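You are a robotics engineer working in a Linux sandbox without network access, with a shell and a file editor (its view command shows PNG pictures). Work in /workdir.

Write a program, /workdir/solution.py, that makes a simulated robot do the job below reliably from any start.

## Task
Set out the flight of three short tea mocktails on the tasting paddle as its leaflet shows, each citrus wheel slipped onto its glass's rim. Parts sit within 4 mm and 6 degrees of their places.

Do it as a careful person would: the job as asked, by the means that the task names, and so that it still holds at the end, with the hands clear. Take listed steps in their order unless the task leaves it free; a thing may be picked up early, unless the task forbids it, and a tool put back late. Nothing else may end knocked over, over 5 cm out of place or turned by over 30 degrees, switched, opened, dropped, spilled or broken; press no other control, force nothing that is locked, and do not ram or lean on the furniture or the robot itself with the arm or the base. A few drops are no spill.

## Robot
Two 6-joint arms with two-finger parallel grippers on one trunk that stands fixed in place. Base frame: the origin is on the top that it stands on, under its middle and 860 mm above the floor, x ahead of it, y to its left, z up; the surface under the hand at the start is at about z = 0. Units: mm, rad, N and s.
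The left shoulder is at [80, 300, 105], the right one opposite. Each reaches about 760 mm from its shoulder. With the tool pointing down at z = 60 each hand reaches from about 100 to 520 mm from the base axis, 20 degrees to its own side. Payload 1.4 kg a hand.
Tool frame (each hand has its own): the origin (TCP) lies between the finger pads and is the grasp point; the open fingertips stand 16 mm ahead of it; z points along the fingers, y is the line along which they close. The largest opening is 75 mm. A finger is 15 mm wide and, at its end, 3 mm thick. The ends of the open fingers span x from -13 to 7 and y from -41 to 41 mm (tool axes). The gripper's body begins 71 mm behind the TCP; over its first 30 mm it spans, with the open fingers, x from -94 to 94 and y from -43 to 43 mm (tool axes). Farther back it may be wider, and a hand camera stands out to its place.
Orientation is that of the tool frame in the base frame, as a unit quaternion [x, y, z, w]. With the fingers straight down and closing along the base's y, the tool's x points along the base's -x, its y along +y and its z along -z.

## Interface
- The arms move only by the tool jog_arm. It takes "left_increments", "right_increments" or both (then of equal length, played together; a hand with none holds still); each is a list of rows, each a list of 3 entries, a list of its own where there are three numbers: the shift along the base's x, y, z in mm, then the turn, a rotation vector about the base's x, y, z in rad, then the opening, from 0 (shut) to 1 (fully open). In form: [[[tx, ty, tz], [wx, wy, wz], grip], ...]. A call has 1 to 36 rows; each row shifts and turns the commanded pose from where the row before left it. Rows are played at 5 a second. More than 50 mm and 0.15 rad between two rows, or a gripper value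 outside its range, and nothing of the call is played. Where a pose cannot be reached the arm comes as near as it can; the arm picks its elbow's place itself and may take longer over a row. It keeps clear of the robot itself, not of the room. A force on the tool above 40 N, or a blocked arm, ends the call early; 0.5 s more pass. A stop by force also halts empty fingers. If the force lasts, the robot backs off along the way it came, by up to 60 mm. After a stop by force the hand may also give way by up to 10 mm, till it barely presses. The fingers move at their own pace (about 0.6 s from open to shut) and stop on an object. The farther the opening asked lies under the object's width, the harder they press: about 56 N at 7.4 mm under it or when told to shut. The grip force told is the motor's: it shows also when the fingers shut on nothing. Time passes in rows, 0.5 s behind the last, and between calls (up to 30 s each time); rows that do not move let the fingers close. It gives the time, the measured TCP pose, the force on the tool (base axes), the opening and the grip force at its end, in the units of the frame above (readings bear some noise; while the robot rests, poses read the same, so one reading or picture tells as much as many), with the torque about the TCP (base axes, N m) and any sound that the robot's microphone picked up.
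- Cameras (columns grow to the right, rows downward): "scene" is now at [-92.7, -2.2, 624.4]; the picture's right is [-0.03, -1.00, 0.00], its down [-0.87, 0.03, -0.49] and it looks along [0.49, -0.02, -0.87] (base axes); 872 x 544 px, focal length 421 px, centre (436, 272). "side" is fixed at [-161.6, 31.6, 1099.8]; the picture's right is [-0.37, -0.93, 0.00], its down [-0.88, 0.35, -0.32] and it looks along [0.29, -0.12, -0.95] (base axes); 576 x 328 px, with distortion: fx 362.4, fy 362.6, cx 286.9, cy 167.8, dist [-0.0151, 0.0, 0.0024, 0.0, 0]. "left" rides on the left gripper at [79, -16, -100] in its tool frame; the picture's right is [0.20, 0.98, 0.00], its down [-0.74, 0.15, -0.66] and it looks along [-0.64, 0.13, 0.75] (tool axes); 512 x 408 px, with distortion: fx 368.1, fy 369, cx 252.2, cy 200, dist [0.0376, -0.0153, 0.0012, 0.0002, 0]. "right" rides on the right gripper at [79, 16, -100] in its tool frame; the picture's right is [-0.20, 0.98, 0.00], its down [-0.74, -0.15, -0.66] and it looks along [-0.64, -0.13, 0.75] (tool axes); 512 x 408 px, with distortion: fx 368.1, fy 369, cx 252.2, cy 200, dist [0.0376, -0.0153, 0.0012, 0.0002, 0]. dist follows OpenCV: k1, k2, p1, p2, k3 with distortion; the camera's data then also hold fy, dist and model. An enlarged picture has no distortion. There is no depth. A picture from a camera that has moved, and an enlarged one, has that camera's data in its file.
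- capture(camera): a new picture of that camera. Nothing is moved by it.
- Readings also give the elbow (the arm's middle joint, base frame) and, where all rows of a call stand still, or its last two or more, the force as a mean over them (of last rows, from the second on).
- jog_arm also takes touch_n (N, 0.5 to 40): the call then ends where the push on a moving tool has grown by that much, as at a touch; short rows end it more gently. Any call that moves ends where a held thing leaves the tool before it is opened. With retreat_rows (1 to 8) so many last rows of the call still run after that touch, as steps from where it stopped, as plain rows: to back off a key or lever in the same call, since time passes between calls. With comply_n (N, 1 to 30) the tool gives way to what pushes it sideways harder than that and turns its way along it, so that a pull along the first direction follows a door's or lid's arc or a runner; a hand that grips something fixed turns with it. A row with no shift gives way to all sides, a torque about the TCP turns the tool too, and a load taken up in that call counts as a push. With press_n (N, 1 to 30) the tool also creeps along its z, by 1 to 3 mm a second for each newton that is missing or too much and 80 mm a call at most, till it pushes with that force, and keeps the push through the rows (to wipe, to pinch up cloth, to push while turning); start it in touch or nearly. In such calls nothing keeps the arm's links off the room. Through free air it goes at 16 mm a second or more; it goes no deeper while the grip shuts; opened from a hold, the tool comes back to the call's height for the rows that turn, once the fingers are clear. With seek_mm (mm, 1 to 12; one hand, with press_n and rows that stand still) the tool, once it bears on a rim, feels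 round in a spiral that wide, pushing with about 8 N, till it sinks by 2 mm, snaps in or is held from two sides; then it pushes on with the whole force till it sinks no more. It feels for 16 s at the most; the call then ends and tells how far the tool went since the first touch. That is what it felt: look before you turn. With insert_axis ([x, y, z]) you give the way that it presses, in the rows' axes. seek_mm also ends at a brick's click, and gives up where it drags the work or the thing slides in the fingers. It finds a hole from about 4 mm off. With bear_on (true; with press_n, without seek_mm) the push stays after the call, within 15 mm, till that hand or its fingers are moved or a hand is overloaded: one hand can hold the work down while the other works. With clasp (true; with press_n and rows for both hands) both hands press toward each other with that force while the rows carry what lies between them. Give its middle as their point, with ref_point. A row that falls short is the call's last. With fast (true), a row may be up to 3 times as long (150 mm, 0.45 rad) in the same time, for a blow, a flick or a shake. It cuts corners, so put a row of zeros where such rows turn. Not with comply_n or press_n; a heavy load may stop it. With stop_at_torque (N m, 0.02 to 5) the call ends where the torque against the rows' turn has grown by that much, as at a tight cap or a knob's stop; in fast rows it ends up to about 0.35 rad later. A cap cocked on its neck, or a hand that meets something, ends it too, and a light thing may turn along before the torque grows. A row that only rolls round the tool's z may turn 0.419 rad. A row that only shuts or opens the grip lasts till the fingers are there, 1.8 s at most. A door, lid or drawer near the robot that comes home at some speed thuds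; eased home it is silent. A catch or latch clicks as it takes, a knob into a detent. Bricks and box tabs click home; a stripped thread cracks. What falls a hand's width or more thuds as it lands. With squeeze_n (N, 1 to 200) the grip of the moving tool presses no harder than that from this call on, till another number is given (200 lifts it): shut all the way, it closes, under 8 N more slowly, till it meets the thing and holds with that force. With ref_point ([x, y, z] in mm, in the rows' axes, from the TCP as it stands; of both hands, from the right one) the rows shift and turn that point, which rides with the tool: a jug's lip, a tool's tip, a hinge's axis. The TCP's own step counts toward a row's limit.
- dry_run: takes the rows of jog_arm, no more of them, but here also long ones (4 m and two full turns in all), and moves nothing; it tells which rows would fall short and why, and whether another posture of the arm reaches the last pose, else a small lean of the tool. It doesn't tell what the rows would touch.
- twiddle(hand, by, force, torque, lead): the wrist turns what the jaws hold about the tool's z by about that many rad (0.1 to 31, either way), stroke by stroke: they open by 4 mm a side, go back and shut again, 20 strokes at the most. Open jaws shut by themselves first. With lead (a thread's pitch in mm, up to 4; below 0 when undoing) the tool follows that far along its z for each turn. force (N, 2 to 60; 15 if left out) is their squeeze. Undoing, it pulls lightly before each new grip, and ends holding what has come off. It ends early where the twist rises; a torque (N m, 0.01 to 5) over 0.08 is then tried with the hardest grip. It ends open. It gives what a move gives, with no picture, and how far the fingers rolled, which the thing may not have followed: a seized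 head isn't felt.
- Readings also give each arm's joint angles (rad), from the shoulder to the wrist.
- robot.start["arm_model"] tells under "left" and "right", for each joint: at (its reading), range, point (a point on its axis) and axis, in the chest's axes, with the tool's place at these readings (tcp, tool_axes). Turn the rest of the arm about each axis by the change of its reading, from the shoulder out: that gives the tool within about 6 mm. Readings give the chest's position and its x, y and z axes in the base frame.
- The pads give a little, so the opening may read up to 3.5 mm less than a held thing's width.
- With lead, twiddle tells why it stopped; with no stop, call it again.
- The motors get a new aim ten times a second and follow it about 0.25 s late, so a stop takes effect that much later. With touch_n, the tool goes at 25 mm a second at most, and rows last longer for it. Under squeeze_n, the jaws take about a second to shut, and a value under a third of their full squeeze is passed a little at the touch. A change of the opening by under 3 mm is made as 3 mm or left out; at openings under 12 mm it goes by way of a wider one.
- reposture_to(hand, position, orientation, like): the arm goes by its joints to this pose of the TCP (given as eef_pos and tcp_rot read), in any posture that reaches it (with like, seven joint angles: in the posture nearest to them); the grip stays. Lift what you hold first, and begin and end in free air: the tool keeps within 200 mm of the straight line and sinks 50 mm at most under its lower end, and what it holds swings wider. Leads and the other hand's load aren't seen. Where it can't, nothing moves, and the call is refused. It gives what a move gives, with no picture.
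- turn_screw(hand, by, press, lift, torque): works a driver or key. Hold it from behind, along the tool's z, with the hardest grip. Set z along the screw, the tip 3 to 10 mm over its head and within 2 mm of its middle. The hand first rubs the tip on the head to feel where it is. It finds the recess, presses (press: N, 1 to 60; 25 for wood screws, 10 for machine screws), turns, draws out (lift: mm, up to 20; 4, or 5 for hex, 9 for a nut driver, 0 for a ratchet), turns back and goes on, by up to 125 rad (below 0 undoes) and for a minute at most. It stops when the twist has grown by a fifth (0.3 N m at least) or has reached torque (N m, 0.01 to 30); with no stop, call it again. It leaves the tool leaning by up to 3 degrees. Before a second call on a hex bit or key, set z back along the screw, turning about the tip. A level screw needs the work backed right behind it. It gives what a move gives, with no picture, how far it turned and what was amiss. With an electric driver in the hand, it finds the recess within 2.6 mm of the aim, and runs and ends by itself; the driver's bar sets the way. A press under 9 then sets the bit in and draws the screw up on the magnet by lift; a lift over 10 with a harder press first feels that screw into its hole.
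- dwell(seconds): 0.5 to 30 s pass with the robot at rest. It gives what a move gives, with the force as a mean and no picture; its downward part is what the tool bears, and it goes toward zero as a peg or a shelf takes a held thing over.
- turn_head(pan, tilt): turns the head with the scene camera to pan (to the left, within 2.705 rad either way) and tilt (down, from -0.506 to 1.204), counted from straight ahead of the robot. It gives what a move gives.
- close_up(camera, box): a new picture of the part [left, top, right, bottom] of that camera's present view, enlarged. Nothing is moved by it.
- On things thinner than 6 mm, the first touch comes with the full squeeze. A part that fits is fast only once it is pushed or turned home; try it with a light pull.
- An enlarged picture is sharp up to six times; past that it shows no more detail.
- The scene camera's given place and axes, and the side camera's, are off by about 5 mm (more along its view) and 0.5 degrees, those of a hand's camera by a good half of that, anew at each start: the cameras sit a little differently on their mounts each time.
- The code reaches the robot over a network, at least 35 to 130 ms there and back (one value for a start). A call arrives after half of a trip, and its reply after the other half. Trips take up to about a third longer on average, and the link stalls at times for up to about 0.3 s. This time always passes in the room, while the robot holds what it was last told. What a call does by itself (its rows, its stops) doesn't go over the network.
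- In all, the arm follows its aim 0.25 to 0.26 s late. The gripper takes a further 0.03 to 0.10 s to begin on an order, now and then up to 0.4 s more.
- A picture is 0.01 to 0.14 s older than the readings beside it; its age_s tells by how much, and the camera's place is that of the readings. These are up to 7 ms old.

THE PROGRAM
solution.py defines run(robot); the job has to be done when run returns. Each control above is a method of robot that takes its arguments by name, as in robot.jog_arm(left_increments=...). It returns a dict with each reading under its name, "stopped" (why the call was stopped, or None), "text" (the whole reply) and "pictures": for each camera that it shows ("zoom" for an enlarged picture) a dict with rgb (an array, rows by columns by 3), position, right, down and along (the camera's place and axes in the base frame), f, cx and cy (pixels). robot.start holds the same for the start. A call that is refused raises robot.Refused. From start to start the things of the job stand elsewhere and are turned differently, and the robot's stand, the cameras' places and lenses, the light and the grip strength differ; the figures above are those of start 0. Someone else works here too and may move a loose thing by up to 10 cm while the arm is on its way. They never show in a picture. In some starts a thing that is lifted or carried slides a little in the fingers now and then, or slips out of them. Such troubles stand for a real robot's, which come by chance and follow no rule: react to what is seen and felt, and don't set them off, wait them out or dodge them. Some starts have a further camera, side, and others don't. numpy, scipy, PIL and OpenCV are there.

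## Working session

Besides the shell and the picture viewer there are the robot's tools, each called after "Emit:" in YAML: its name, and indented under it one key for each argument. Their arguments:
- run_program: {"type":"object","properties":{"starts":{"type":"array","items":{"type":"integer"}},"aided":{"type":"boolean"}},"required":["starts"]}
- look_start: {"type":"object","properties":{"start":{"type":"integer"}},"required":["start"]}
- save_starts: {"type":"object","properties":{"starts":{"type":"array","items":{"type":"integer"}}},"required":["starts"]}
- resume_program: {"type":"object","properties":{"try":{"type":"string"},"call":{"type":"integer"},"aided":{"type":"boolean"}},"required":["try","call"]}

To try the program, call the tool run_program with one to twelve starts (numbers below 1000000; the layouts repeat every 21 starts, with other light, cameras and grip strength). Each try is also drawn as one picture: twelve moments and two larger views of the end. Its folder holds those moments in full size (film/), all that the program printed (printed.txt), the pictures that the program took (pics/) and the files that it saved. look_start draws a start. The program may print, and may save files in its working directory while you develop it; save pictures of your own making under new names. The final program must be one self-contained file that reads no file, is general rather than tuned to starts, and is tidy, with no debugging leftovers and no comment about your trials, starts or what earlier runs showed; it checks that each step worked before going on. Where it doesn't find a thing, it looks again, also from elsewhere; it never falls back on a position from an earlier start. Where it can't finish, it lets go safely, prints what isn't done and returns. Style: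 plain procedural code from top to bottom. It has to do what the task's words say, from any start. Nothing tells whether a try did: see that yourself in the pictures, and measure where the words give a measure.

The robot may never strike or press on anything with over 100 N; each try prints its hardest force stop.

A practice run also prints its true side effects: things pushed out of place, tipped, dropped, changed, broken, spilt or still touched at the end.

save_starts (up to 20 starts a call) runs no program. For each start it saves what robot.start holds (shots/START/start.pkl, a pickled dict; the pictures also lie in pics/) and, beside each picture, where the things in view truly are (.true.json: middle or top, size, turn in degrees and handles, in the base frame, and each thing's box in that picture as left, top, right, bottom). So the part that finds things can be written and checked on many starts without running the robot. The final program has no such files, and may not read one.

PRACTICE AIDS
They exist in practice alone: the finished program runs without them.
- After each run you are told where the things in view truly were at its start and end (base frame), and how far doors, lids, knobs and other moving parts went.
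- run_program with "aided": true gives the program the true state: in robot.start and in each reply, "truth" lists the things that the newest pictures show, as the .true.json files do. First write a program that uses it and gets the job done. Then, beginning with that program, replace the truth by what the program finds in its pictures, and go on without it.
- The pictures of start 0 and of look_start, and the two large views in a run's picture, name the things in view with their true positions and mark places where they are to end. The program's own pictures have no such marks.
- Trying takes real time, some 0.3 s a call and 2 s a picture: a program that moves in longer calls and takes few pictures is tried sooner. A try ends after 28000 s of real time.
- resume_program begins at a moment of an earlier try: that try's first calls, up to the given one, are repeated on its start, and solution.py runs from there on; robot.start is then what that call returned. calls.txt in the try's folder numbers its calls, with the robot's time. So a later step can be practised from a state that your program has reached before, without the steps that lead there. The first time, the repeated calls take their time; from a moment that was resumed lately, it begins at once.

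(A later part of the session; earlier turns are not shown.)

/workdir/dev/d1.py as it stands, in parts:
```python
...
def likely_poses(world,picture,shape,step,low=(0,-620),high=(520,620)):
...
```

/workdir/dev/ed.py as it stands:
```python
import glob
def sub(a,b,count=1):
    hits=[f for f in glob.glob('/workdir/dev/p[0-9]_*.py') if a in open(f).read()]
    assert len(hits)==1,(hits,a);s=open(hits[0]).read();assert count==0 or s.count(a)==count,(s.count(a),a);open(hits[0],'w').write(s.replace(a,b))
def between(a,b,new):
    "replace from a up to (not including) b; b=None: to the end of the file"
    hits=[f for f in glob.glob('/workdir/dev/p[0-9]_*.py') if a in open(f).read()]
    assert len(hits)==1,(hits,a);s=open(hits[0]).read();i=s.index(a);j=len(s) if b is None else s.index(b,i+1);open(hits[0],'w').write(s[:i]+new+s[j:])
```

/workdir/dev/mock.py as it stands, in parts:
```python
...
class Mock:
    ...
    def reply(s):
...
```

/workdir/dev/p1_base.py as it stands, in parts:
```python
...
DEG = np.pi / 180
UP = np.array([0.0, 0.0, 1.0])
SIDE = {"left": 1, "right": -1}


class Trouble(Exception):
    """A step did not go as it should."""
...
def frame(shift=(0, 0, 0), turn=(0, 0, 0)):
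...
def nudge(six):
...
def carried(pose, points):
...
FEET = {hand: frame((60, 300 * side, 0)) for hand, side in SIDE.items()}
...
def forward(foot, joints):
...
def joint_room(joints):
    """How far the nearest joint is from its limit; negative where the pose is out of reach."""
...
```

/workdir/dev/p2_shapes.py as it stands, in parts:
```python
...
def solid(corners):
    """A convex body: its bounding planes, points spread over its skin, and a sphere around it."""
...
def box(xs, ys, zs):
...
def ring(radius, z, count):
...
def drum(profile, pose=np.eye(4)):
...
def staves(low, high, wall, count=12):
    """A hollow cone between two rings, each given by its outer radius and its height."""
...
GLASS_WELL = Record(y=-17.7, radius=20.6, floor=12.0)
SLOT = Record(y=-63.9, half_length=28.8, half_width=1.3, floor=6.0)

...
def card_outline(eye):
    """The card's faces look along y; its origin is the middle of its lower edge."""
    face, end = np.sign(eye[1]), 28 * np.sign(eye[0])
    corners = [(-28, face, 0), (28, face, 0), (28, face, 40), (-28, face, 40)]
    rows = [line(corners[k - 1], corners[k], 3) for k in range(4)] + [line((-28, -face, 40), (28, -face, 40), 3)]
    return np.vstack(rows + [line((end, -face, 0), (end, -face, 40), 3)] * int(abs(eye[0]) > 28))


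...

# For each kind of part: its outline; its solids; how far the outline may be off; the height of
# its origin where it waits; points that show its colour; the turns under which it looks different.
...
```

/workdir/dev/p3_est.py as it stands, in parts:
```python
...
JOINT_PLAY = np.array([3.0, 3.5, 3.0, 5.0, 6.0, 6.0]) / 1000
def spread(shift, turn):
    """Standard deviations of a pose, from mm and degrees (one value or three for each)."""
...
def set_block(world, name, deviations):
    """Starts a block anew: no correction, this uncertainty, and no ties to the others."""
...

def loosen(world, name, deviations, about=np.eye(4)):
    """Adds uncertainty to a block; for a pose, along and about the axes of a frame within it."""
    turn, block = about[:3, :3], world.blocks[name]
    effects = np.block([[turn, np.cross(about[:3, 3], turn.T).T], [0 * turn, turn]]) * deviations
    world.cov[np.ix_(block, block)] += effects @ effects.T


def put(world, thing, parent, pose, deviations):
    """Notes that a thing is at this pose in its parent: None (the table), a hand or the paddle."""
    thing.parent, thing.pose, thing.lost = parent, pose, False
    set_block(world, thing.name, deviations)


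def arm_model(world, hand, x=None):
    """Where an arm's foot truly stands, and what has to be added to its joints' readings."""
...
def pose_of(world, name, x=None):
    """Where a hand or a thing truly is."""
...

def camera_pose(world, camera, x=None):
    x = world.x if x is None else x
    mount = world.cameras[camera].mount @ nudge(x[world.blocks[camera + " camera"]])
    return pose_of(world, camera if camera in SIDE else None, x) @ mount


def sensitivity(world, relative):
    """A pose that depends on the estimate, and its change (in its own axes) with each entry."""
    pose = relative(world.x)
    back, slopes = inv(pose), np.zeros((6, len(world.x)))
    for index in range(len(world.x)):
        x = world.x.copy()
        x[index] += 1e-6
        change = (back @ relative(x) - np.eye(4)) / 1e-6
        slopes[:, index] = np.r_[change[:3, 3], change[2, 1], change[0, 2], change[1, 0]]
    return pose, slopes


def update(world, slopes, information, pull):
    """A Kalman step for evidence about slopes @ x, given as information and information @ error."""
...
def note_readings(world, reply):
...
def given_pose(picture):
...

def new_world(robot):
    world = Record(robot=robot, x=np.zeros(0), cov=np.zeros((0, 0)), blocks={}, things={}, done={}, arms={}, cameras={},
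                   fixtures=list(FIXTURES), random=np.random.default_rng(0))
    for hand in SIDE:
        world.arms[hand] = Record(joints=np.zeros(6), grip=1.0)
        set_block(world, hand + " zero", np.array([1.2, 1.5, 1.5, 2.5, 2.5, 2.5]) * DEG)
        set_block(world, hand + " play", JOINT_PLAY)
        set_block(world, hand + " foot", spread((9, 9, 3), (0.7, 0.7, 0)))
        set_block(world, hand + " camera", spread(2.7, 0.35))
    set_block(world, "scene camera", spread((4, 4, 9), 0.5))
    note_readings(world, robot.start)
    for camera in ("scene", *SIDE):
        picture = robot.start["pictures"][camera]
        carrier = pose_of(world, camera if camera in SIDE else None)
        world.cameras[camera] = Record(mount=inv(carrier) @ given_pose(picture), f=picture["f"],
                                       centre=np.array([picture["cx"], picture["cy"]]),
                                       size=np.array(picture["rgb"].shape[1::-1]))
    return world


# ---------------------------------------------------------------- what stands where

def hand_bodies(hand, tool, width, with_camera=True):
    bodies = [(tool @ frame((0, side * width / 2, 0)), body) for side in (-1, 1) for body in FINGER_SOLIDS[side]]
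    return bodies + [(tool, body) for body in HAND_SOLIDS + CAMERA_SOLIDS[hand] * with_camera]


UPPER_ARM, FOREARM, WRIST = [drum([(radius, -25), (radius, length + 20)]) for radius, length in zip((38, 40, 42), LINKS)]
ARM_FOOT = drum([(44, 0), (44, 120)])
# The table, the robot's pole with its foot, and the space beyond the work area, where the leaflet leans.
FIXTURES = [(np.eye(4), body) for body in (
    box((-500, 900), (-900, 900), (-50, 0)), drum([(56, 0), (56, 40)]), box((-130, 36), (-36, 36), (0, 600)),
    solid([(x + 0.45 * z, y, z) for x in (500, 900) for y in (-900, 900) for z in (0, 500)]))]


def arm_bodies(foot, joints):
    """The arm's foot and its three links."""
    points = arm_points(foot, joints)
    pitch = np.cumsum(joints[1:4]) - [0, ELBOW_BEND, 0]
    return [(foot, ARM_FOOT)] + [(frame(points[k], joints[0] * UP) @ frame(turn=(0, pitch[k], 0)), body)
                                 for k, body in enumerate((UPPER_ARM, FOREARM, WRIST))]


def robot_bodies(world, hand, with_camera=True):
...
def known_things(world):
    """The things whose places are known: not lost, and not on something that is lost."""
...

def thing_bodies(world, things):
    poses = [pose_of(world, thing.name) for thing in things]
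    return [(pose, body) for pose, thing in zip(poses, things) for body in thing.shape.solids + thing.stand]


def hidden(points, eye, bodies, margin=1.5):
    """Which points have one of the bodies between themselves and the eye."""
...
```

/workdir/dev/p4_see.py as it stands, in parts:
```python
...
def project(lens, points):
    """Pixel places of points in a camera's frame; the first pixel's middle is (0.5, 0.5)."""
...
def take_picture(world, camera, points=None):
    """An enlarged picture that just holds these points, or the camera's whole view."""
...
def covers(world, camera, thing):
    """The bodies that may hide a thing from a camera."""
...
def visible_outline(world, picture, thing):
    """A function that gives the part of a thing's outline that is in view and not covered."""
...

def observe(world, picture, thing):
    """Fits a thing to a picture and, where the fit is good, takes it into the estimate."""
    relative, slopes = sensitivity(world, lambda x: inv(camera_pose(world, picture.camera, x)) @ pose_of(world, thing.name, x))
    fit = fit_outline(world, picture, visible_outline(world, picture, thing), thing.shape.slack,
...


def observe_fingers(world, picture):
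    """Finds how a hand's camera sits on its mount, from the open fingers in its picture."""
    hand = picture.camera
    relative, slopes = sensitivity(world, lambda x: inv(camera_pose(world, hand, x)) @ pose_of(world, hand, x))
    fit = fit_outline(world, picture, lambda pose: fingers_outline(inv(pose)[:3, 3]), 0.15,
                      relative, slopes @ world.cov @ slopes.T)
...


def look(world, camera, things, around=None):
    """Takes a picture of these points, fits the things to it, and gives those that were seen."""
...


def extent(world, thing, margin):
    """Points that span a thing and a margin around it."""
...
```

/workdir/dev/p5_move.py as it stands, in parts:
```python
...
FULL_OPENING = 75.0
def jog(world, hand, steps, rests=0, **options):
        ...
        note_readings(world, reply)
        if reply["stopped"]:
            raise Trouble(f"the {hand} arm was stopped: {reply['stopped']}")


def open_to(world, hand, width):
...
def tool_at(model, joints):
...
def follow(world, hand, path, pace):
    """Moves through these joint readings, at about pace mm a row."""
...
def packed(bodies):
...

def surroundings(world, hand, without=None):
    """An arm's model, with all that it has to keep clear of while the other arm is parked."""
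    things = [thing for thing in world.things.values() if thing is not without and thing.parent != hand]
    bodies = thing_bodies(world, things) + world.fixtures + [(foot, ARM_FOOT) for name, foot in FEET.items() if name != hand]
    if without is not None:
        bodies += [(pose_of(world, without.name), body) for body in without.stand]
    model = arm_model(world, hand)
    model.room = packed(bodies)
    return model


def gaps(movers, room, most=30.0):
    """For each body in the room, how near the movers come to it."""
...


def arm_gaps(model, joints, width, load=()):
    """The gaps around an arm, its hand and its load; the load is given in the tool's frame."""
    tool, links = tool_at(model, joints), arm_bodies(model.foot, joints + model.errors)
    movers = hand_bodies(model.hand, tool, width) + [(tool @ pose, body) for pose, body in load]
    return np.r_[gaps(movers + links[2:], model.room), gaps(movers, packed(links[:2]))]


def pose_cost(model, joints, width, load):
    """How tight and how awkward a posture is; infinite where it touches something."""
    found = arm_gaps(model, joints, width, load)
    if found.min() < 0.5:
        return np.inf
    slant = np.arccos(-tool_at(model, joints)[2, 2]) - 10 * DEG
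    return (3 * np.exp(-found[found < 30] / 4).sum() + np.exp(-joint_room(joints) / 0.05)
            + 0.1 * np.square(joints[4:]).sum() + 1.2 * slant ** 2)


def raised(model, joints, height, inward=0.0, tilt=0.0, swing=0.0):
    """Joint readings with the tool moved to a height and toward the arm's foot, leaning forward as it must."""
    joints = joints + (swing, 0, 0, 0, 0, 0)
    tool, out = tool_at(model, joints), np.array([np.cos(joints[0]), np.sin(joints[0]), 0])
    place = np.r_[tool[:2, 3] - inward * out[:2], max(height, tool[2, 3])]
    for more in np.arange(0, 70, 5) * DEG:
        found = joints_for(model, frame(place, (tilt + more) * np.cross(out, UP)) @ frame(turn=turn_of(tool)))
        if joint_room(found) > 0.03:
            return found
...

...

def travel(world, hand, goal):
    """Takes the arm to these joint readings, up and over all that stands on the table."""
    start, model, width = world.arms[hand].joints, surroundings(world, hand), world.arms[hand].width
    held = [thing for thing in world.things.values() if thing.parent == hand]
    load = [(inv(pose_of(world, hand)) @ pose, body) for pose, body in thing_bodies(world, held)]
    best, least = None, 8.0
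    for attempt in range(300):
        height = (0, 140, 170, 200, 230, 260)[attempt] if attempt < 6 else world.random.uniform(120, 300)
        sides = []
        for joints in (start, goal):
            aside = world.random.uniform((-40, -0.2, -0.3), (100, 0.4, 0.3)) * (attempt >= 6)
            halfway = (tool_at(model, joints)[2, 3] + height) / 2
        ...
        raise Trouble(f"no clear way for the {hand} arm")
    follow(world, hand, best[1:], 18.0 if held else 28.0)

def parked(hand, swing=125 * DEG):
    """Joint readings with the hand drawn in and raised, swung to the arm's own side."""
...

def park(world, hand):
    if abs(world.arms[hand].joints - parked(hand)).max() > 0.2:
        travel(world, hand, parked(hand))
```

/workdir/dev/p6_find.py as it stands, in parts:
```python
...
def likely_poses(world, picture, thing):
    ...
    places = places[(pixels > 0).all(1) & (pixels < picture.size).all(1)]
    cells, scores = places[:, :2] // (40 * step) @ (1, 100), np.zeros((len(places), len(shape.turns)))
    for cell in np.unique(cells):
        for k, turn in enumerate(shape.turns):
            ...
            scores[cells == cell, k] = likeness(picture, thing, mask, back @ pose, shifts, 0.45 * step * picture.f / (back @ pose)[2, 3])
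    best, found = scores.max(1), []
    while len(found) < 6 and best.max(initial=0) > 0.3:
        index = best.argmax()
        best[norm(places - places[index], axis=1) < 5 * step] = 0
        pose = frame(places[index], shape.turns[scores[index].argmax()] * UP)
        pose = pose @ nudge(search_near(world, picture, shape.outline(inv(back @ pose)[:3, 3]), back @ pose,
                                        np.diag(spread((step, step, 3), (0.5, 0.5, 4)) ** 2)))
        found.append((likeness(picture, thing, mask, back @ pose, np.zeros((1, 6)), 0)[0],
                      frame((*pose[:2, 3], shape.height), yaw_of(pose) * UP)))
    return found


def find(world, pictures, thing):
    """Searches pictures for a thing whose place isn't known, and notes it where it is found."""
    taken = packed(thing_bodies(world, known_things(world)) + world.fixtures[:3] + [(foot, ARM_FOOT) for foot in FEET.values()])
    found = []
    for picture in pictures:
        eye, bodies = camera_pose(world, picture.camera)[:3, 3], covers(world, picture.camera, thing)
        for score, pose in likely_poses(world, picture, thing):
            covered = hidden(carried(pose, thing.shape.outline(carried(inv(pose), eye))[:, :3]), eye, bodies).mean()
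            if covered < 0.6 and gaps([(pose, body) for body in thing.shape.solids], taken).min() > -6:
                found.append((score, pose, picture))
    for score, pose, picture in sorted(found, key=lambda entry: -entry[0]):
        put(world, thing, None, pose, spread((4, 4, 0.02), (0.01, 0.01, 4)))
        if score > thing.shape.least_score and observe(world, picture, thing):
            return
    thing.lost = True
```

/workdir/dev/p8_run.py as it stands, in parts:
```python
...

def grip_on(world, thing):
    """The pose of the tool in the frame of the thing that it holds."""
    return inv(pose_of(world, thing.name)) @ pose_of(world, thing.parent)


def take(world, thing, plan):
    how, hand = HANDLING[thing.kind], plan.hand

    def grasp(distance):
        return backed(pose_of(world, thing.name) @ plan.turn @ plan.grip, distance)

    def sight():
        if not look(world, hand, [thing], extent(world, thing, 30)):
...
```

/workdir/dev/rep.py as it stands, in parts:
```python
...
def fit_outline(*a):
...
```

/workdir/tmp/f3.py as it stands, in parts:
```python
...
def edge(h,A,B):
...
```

```bash
cd /workdir; mkdir -p bak; cp dev/p[0-9]_*.py bak/; cat > tmp/edit1.py <<'EOF'
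from ed import *
sub('half_width=1.3, floor=6.0)','half_width=1.3, floor=8.0)')
between('# For each kind of part: its outline;',None,'''# For each kind of thing: its outline and how far that may be off; the least likeness for a find and
# the least share of the outline on edges for a fit; the height of its origin where it waits; the
# turns under which it looks different; points that show its colour; its solids and those of its stand.
SHAPES = {
    "paddle": Record(outline=paddle_outline, slack=0.15, least_score=0.5, least_support=0.18, height=0.0,
                     turns=np.arange(0, 360, 5) * DEG, patch=None,
                     solids=[box((-155, 155), (-78, 78), (0, 18)), box((155, 215), (-18, 18), (0, 18))], stand=[]),
    "tray": Record(outline=tray_outline, slack=0.8, least_score=0.65, least_support=0.25, height=0.0,
                   turns=np.arange(0, 180, 6) * DEG,
                   patch=np.array([(x, y, 14) for x in (-75, -25, 25, 75) for y in (-20, 20)]),
                   solids=[box((-87, 87), (-26, 26), (0, 14))], stand=[]),
    "flask": Record(outline=flask_outline, slack=0.25, least_score=0.42, least_support=0.25, height=0.0,
                    turns=[0.0], patch=np.vstack([ring(11, z, 6) for z in (16, 28, 40)]),
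                    solids=[drum([(19, 0), (19, 52), (9, 70)]), drum([(9.5, 70), (9.5, 97)])], stand=[]),
    "glass": Record(outline=glass_outline, slack=0.5, least_score=0.55, least_support=0.25, height=0.0,
                    turns=[0.0], patch=None,
                    solids=[drum([(20, 0), (28.5, 20), (28.5, 32), (22.7, 58)]), *staves((22.7, 58), (29, 90), 2.2)],
                    stand=[]),
    "ball": Record(outline=ball_outline, slack=0.2, least_score=0.6, least_support=0.3, height=15.0,
                   turns=[0.0], patch=np.vstack([ring(9, 0, 8), ring(4, 5, 4)]),
                   solids=[drum([(6, -14), (13, -8), (15, 0), (13, 8), (6, 14)])], stand=[]),
    "wheel": Record(outline=wheel_outline, slack=0.2, least_score=0.38, least_support=0.25, height=27.5,
                    turns=np.arange(0, 180, 10) * DEG,
                    patch=np.array([(20 * np.sin(a), 0, 20 * np.cos(a)) for a in np.linspace(-1.2, 1.2, 9)]),
                    solids=[drum([(21, -3), (21, 3)], frame(turn=(90 * DEG, 0, 0)))],
                    stand=[box((-1.5, 1.5), (-29, 29), (-27.5, 2)), box((-28, 28), (-29, 29), (-27.5, -23.5))]),
    "card": Record(outline=card_outline, slack=0.2, least_score=0.48, least_support=0.22, height=6.0,
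                   turns=np.arange(-180, 0, 10) * DEG,
                   patch=np.array([(x, 0, z) for x in (-24, -12, 0, 12, 24) for z in (17, 38)]),
                   solids=[box((-28, 28), (-1, 1), (0, 40))], stand=[box((-40, 40), (-16, 16), (-6, 11))]),
}
# The things on the table, the most telling ones first, each with its colour.
THINGS = [("paddle", None), ("tray", "black"), ("flask", "red"), ("flask", "yellow"), ("flask", "green"),
          *[("glass", None)] * 3, ("card", "red"), ("card", "yellow"), ("card", "green"),
          ("wheel", "lemon"), ("wheel", "lime"), ("wheel", "orange"), *[("ball", "white")] * 3]


''')
sub('''    """The card's faces look along y; its origin is the middle of its lower edge."""''','''    """The card's printed face looks along -y; its origin is the middle of its lower edge."""''')
between('def new_world(robot):','# ---------------------------------------------------------------- what stands where','''def new_world(robot):
    world = Record(robot=robot, x=np.zeros(0), cov=np.zeros((0, 0)), blocks={}, things={}, done={}, arms={}, cameras={},
                   fixtures=list(FIXTURES), shunned=[], random=np.random.default_rng(0))
    for number, (kind, colour) in enumerate(THINGS):
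        name = f"{kind} {number}" if THINGS.count((kind, colour)) > 1 else f"{colour} {kind}" if colour else kind
        world.things[name] = Record(name=name, kind=kind, colour=colour, shape=SHAPES[kind], stand=[], parent=None,
                                    lost=True, sought=False, refuted=[])
    for hand in SIDE:
        world.arms[hand] = Record(joints=np.zeros(6), grip=1.0)
        set_block(world, hand + " zero", np.array([1.2, 1.5, 1.5, 2.5, 2.5, 2.5]) * DEG)
        set_block(world, hand + " play", JOINT_PLAY)
        set_block(world, hand + " foot", spread((9, 9, 3), (0.7, 0.7, 0)))
        set_block(world, hand + " camera", spread(2.7, 0.35))
    set_block(world, "scene camera", spread((4, 4, 9), 0.5))
    note_readings(world, robot.start)
    robot.turn_head(pan=0.0, tilt=1.07)
    pictures = {**robot.start["pictures"], **robot.capture(camera="scene")["pictures"]}
    for camera in ("scene", *SIDE):
        picture, carrier = pictures[camera], pose_of(world, camera if camera in SIDE else None)
        world.cameras[camera] = Record(mount=inv(carrier) @ given_pose(picture), f=picture["f"],
                                       centre=np.array([picture["cx"], picture["cy"]]),
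                                       size=np.array(picture["rgb"].shape[1::-1]))
    return world


''')
between('def loosen(world','def put(world','''def pose_cov(deviations, about):
    """The covariance of a pose that is uncertain along and about the axes of a frame within it."""
    turn = about[:3, :3]
    effects = np.block([[turn, np.cross(about[:3, 3], turn.T).T], [0 * turn, turn]]) * deviations
    return effects @ effects.T


def loosen(world, name, deviations, about=np.eye(4)):
    """Adds uncertainty to a block."""
    block = world.blocks[name]
    world.cov[np.ix_(block, block)] += pose_cov(deviations, about)


''')
sub('''    thing.parent, thing.pose, thing.lost = parent, pose, False
''','''    thing.parent, thing.pose, thing.lost, thing.sought = parent, pose, False, False
''')
between('def camera_pose(world','def camera_pose(world' if 0 else 'def sensitivity(','''def grip_on(world, thing):
    """The pose of the tool in the frame of the thing that it holds."""
    return inv(pose_of(world, thing.name)) @ pose_of(world, thing.parent)


def camera_pose(world, camera, x=None):
    x = world.x if x is None else x
    mount = world.cameras[camera].mount @ nudge(x[world.blocks[camera + " camera"]])
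    return pose_of(world, camera if camera in SIDE else None, x) @ mount


''')
between('ARM_FOOT = drum','def arm_bodies(','''ARM_FOOT = drum([(44, 0), (44, 120)])
# The room that the robot keeps free over the plate under each arm.
PLATE_ROOM = solid([point + (0, y, 0) for y in (-73, 73) for radius, z in ((25, 10), (42, 30), (49, 44), (42, 58), (30, 70), (10, 80))
                    for point in ring(radius, z, 12)])
# The table, the robot's pole with its foot, and the space beyond the work area, where the leaflet leans.
FIXTURES = [(np.eye(4), body) for body in (
    box((-500, 900), (-900, 900), (-50, 0)), drum([(56, 0), (56, 40)]), box((-130, 36), (-36, 36), (0, 600)),
    solid([(x + 0.45 * z, y, z) for x in (500, 900) for y in (-900, 900) for z in (0, 500)]),
    box((-500, 900), (710, 900), (0, 600)), box((-500, 900), (-900, -710), (0, 600)))]


''')
sub('''def thing_bodies(world, things):''','''def held_by(world, hand):
    return [thing for thing in known_things(world) if thing.parent == hand]


def thing_bodies(world, things):''')

# ---- seeing
between('def observe(world, picture, thing):','def observe_fingers(','''def as_seen(world, camera, name):
    """The pose of a hand or a thing in a camera's frame, and how that changes with the estimate."""
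    return sensitivity(world, lambda x: inv(camera_pose(world, camera, x)) @ pose_of(world, name, x))


def upset(world, thing):
    """How far a thing may have shifted unnoticed, and in which frame: in the fingers, on the table or on its place."""
    if thing.parent in SIDE:
        return spread((5, 0.5, 5), (1.5, 9, 2)), grip_on(world, thing)
    return spread((7, 7, 0), (0, 0, 5)) if thing.parent is None else spread(3.5, 5), np.eye(4)


def observe(world, picture, thing, shifty=True):
    """Fits a thing to a picture and, where the fit is good, takes it into the estimate.

    Gives True where the thing is seen, False where it should be seen but isn't, else None.
    """
    relative, slopes = as_seen(world, picture.camera, thing.name)
    cov, outline_for = slopes @ world.cov @ slopes.T, visible_outline(world, picture, thing)
    fit = fit_outline(world, picture, outline_for, thing.shape.slack, relative, cov)
    if fit is None:
        return None
    well_in_view = fit.count > 0.4 * len(thing.shape.outline(inv(relative)[:3, 3]))
    if shifty and well_in_view:
        shifted = fit_outline(world, picture, outline_for, thing.shape.slack, relative, cov + pose_cov(*upset(world, thing)))
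        if shifted and shifted.support > max(1.2 * fit.support, thing.shape.least_support) + 0.04:
            loosen(world, thing.name, *upset(world, thing))
            fit = shifted
    if fit.support < thing.shape.least_support:
        return False if well_in_view else None
    update(world, slopes, fit.information, fit.pull)
    return True


''')
sub('''    hand = picture.camera
    relative, slopes = sensitivity(world, lambda x: inv(camera_pose(world, hand, x)) @ pose_of(world, hand, x))
''','''    relative, slopes = as_seen(world, picture.camera, picture.camera)
''')
between('def look(world, camera','def extent(','''def verdict(world, pictures, thing):
    """True where any picture shows a thing in its place, else False where any should, else None."""
    answers = [observe(world, picture, thing) for picture in pictures]
    return True if True in answers else False if False in answers else None


def look(world, cameras, things, margin):
    """Takes pictures around the last of some things, and gives the verdict on each."""
    pictures = [take_picture(world, camera, extent(world, things[-1], margin)) for camera in cameras]
    return [verdict(world, pictures, thing) for thing in things]


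''')

# ---- moving
sub('''        if reply["stopped"]:
            raise Trouble(f"the {hand} arm was stopped: {reply['stopped']}")
''','''        hindrance = reply["stopped"] or next((key for key in reply if "out of reach" in key), None)
        if hindrance:
            world.shunned.append((hand, world.arms[hand].joints))
            raise Trouble(f"the {hand} arm was stopped: {hindrance}")
''')
between('def surroundings(world','def gaps(','''def surroundings(world, hand, without=None):
    """An arm's model, with all that it has to keep clear of while the other arm is parked."""
    things = [thing for thing in known_things(world) if thing is not without and thing.parent not in SIDE]
    bodies = thing_bodies(world, things) + world.fixtures + arm_bodies(FEET[OTHER[hand]], parked(OTHER[hand]))
    if without is not None:
        bodies += [(pose_of(world, without.name), body) for body in without.stand]
    model = arm_model(world, hand)
    model.room, model.shunned = packed(bodies), [joints for name, joints in world.shunned if name == hand]
    return model


''')
sub('''SIDE = {"left": 1, "right": -1}
''','''SIDE = {"left": 1, "right": -1}
OTHER = {"left": "right", "right": "left"}
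''')
between('def arm_gaps(model','def raised(','''def arm_gaps(model, joints, width, load=()):
    """The gaps around an arm, its hand and its load; the load is given in the tool's frame.

    The robot keeps its hand off itself by its readings, so those gaps are taken as read.
    """
    tool, read = tool_at(model, joints), forward(FEET[model.hand], joints)
    movers = hand_bodies(model.hand, np.eye(4), width) + list(load)
    own = arm_bodies(FEET[model.hand], joints)[:2] + [(foot, PLATE_ROOM) for foot in FEET.values()]
    links = arm_bodies(model.foot, joints + model.errors)[2:]
    return np.r_[gaps([(tool @ pose, body) for pose, body in movers] + links, model.room),
                 gaps([(read @ pose, body) for pose, body in movers], packed(own))]


def pose_cost(model, joints, width, load):
    """How tight and how awkward a posture is, or how like one that went wrong; infinite where it touches something."""
    found = arm_gaps(model, joints, width, load)
    if found.min() < 0.5:
        return np.inf
    slant = np.arccos(-tool_at(model, joints)[2, 2]) - 10 * DEG
    return (3 * np.exp(-found[found < 30] / 4).sum() + np.exp(-joint_room(joints) / 0.05)
            + 0.1 * np.square(joints[4:]).sum() + 1.2 * slant ** 2
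            + sum(3 * np.exp(-np.square(joints - other).sum() / 0.1) for other in model.shunned))


''')
between('def travel(world','        sides = []','''def travel(world, hand, goal):
    """Takes the arm to these joint readings, up and over all that stands on the table."""
    start, model, width = world.arms[hand].joints, surroundings(world, hand), world.arms[hand].width
    load = [(inv(pose_of(world, hand)) @ pose, body) for pose, body in thing_bodies(world, held_by(world, hand))]
    near = norm((tool_at(model, goal) - tool_at(model, start))[:2, 3]) < 80
    heights = [0, 110] * bool(near or load) + [145, 170, 200, 230, 260]
    best, least = None, 8.0
    for attempt in range(300):
        height = heights[attempt] if attempt < len(heights) else world.random.uniform(130, 300)
''')
sub('* (attempt >= 6)','* (attempt >= len(heights))')
sub('18.0 if held else 28.0','18.0 if load else 28.0')
between('def park(world, hand):',None,'''def park(world, hand):
    """Takes an arm out of the way; one that holds something stays over the table."""
    goal = parked(hand, 30 * DEG) if held_by(world, hand) else parked(hand)
    if abs(world.arms[hand].joints - goal).max() > 0.2:
        travel(world, hand, goal)


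''')

# ---- finding
sub('''    cells, scores = places[:, :2] // (40 * step) @ (1, 100), np.zeros((len(places), len(shape.turns)))
''','''    cells, scores = places[:, :2] // (inv(back)[2, 3] * step / 15) @ (1, 100), np.zeros((len(places), len(shape.turns)))
''')
between('    best, found = scores.max(1), []',None,'''    best, found = scores.max(1), []
    while len(found) < 8 and best.max(initial=0) > shape.least_score:
        index = best.argmax()
        found.append((best[index], frame(places[index], shape.turns[scores[index].argmax()] * UP)))
        best[norm(places - places[index], axis=1) < 5 * step] = 0
    return found


def find(world, pictures, thing):
    """Searches pictures for a thing whose place isn't known, and notes it where it is found."""
    others = [other for other in known_things(world) if other.parent not in SIDE]
    taken = packed([(pose_of(world, other.name), body) for other in others for body in other.shape.solids]
                   + FIXTURES[:3] + [(foot, ARM_FOOT) for foot in FEET.values()])
    found = []
    for picture in pictures:
        eye, bodies = camera_pose(world, picture.camera)[:3, 3], covers(world, picture.camera, thing)
        for score, pose in likely_poses(world, picture, thing):
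            covered = hidden(carried(pose, thing.shape.outline(carried(inv(pose), eye))[:, :3]), eye, bodies).mean()
            score -= 0.1 * sum(norm(pose[:3, 3] - place) < 12 for place in thing.refuted)
            if covered < 0.6 and gaps([(pose, body) for body in thing.shape.solids], taken).min() > -6:
                found.append((score, pose, picture))
    for score, pose, picture in sorted(found, key=lambda entry: -entry[0]):
        thing.stand = thing.shape.stand
        put(world, thing, None, pose, spread((50, 50, 0.02), (0.01, 0.01, 20)))
        update(world, as_seen(world, picture.camera, thing.name)[1], np.diag(spread((4, 4, 1e4), (1e4, 1e4, 4)) ** -2), np.zeros(6))
        if score > thing.shape.least_score - 0.1 and observe(world, picture, thing, shifty=False):
            return
    thing.lost = True


def lost_things(world):
    return [thing for thing in world.things.values() if thing.lost]


def lose(world, thing, why):
    """Notes that a thing is not where it was thought to be, and gives the trouble to raise."""
    thing.refuted.append(pose_of(world, thing.name)[:3, 3])
    thing.parent, thing.lost = None, True
    return Trouble(f"the {thing.name} {why}")


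TABLE_POINTS = np.mgrid[20:500:30, -600:601:30, 15:16].reshape(3, -1).T


def in_sight(lens, pose, bodies):
    """Which of the table's points a camera with this pose has plainly in view."""
    points = carried(inv(pose), TABLE_POINTS)
    seen = (points[:, 2] > 0) & (abs(project(lens, points) / lens.size - 0.5) < 0.44).all(1)
    seen[seen] = ~hidden(TABLE_POINTS[seen], pose[:3, 3], bodies, 12.0)
    return seen


def survey(world):
    """Looks over the table from above, with the arms out of the way. Gives the points that stayed unseen."""
    empty = [hand for hand in SIDE if not held_by(world, hand)]
    for hand in SIDE:
        park(world, hand)
    for hand in empty:
        follow(world, hand, [np.r_[parked(hand)[0], 0.3, 0.75, 1.45, 0, 0]], 28.0)
    pictures = [take_picture(world, "scene", [(x, y, z) for x in (10, 490) for y in ys for z in (0, 90)])
                for ys in ((-230, 230), (-600, -150), (150, 600))]
    for thing in known_things(world):
        if thing.parent is None and verdict(world, pictures, thing) is False:
            thing.lost = True
    for thing in lost_things(world):
        find(world, pictures, thing)
    bodies = covers(world, "scene", world.things["paddle"])
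    for hand in empty:
        follow(world, hand, [parked(hand)], 28.0)
    return ~in_sight(world.cameras["scene"], camera_pose(world, "scene"), bodies)


def lookout(world, unseen):
    """The posture, of either arm, in which a hand's camera has most of these points of the table near and in view."""
    best, things = Record(seen=np.zeros(len(unseen), bool)), thing_bodies(world, known_things(world))
    for hand in [hand for hand in SIDE if not any(held_by(world, name) for name in SIDE)]:
        model, lens = surroundings(world, hand), world.cameras[hand]
        others = things + robot_bodies(world, OTHER[hand]) + FIXTURES[1:3]
        for joints in world.random.uniform((-1.9, -0.9, 0.8, 0.3, -0.7, -1.9), (1.9, 0.8, 2.0, 1.45, 0.7, 1.9), (1500, 6)):
            tool = tool_at(model, joints)
            camera = tool @ lens.mount
            near = unseen & (norm((TABLE_POINTS - camera[:3, 3])[:, :2], axis=1) < 1.2 * camera[2, 3])
            if not (165 < tool[2, 3] < 300 and camera[2, 3] > 200 and tool[2, 2] < -0.7
                    and (near & in_sight(lens, camera, [])).sum() > best.seen.sum()):
                continue
            own = arm_bodies(model.foot, joints + model.errors) + hand_bodies(hand, tool, FULL_OPENING, False)
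            seen = near & in_sight(lens, camera, own + others)
            if seen.sum() > best.seen.sum() and arm_gaps(model, joints, FULL_OPENING).min() > 25:
                best = Record(hand=hand, joints=joints, seen=seen)
    return best


def search(world, unseen):
    """Looks for what is still lost with the hands' cameras, first at the points of the table that stayed unseen."""
    for _ in range(12):
        if not lost_things(world):
            break
        view = lookout(world, unseen)
        if not view.seen.any():
            unseen = np.ones(len(unseen), bool)
            continue
        park(world, OTHER[view.hand])
        open_to(world, view.hand, FULL_OPENING)
        travel(world, view.hand, view.joints)
        picture, unseen = take_picture(world, view.hand), unseen & ~view.seen
        for thing in lost_things(world):
            find(world, [picture], thing)
    for thing in lost_things(world):
        thing.sought = True


''')
EOF
PYTHONPATH=dev python3 tmp/edit1.py; cat dev/d1.py | head -30; sed -n 1,200p dev/rep.py
```

```text
exec(open('/workdir/dev/off.py').read())
def survey_data(s,run='019'):
    run=glob.glob('/workdir/runs/%s_start%d'%(run,s))[0];C=calls(run);w=new_world(Record(start=C[0][2]));pics=[];T=[]
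    for n,a,r,f in C[1:]:
        if n=='jog_arm': note_readings(w,r)
        if n=='capture': w.cameras['scene'].mount=given_pose(r['pictures']['scene'])
        if n=='close_up':
            sh=dict(r['pictures']['zoom']);sh['rgb']=cv2.imread(f)[:,:,::-1].copy();pics.append(prepared('scene',sh))
    return w,pics,shot_truth(s)
def likely_poses(world,picture,shape,step,low=(0,-620),high=(520,620)):
    back=inv(camera_pose(world,picture.camera));found=[]
    places=np.mgrid[low[0]:high[0]:step,low[1]:high[1]:step,shape.height:shape.height+1].reshape(3,-1).T
    pixels=project(picture,carried(back,places))
    places=places[(pixels>0).all(1)&(pixels<picture.size).all(1)]
    cells=np.unique(places[:,:2]//(40*step)@(1,100),return_inverse=True)[1]
    scores=np.zeros((len(places),len(shape.turns)))
    for cell in np.unique(cells):
        middle=places[cells==cell].mean(0)
        for k,turn in enumerate(shape.turns):
            pose=frame(middle,turn*UP);relative=back@pose
            edge=shape.outline(inv(relative)[:3,3]);edge=edge[::len(edge)//100+1]
            shifts=carried(inv(pose),places[cells==cell])
            scores[cells==cell,k]=edge_scores(picture,edge,relative,np.c_[shifts,0*shifts],0.45*step*picture.f/relative[2,3])
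    best=scores.max(1)
    for _ in range(8):
        k=best.argmax();found.append((best[k],frame(places[k],shape.turns[scores[k].argmax()]*UP)))
        best[norm(places-places[k],axis=1)<7*step]=0
    return found
def colour_of(world,picture,shape,pose):
    px=project(picture,carried(inv(camera_pose(world,picture.camera))@pose,shape.patch))
"replay(run) : generator over the estimator events of a run, with the present program parts"
exec(open('/workdir/dev/off.py').read())
MID={'paddle':(30,0,9),'flask':(0,0,48.5),'glass':(0,0,45),'card':(0,0,20)}
_fo=fit_outline;_last=[None]
def fit_outline(*a):
    _last[0]=_fo(*a);return _last[0]
def replay(run,upto=1e9):
    run=glob.glob('/workdir/runs/%s*'%run)[0];C=calls(run);E=pickle.load(open(run+'/events.pkl','rb'));w=new_world(Record(start=C[0][2]));pic=None
    for name,call,a in E:
        if call>upto: return
        if name=='note_readings':
            if call: note_readings(w,C[call][2])
        elif name=='loosen': loosen(w,*a)
        elif name=='put':
            n,kd,stand,par,pose,dev=a;th=w.things.setdefault(n,Record(name=n,kind=kd,shape=SHAPES[kd]));th.stand=list(STANDS.get(kd,[]))*stand;put(w,th,par,pose,dev)
        else:
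            if pic is None or pic.call!=a[1]:
                sh=dict(C[a[1]][2]['pictures']['zoom']);sh['rgb']=cv2.imread(C[a[1]][3])[:,:,::-1].copy();pic=prepared(a[0],sh);pic.call=a[1]
            if name=='observe_fingers': observe_fingers(w,pic);continue
            w.cameras['scene'].mount=a[3];th=w.things[a[2]];ok=observe(w,pic,th);P=pose_of(w,th.name);c=carried(P,MID.get(th.kind,(0,0,0)))
            T=[t for t in C[a[1]][2].get('truth') or [] if kind_of(t['name'])==th.kind];t=min(T,key=lambda t:norm(c-t['centre'])) if T else None
            if t and norm(c-t['centre'])>25: t=None
            yield Record(w=w,call=a[1],pic=pic,thing=th,ok=ok,fit=_last[0],rel=inv(camera_pose(w,a[0]))@P,pose=P,truth=t,err=c-t['centre'] if t else None)
def rectified(pic,rel,half=36,low=-22,high=112,s=4):
    "picture on the plane through the thing's axis, facing the eye"
    eye=inv(rel)[:3,3];u=unit(np.cross(UP,eye));U,Z=np.meshgrid(np.arange(-half,half,1/s)+.5/s,np.arange(high,low,-1/s)-.5/s)
    M=lambda p:project(pic,carried(rel,p))
    im=cv2.remap(pic.rgb,(M(U[...,None]*u+Z[...,None]*UP)-.5).astype('f4'),None,cv2.INTER_CUBIC)
    n=unit(eye*(1,1,0))
    def to(p):
        q=eye+(p-eye)*((eye@n)/((eye-p)@n))[:,None];return np.c_[(q@u+half)*s,(high-q[:,2])*s]
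    return im,to
def facing(pic,rel,mid=(0,0,45),hw=36,hh=62,s=4):
    "picture on the plane across the line of sight"
    eye=inv(rel)[:3,3];mid=np.array(mid,float);n=unit(eye-mid);u=unit(np.cross(UP,n));v=np.cross(n,u)
    U,V=np.meshgrid(np.arange(-hw,hw,1/s)+.5/s,np.arange(hh,-hh,-1/s)-.5/s)
    im=cv2.remap(pic.rgb,(project(pic,carried(rel,mid+U[...,None]*u+V[...,None]*v))-.5).astype('f4'),None,cv2.INTER_CUBIC)
    def to(p):
        q=eye+(p-eye)*(((eye-mid)@n)/((eye-p)@n))[:,None]-mid;return np.c_[(q@u+hw)*s,(hh-q@v)*s]
    return im,to
def dots(im,px,col=(0,255,0),r=12):
    for u in px-.5: cv2.circle(im,(int(u[0]*16),int(u[1]*16)),r,col,-1,16,4)
    return im
```

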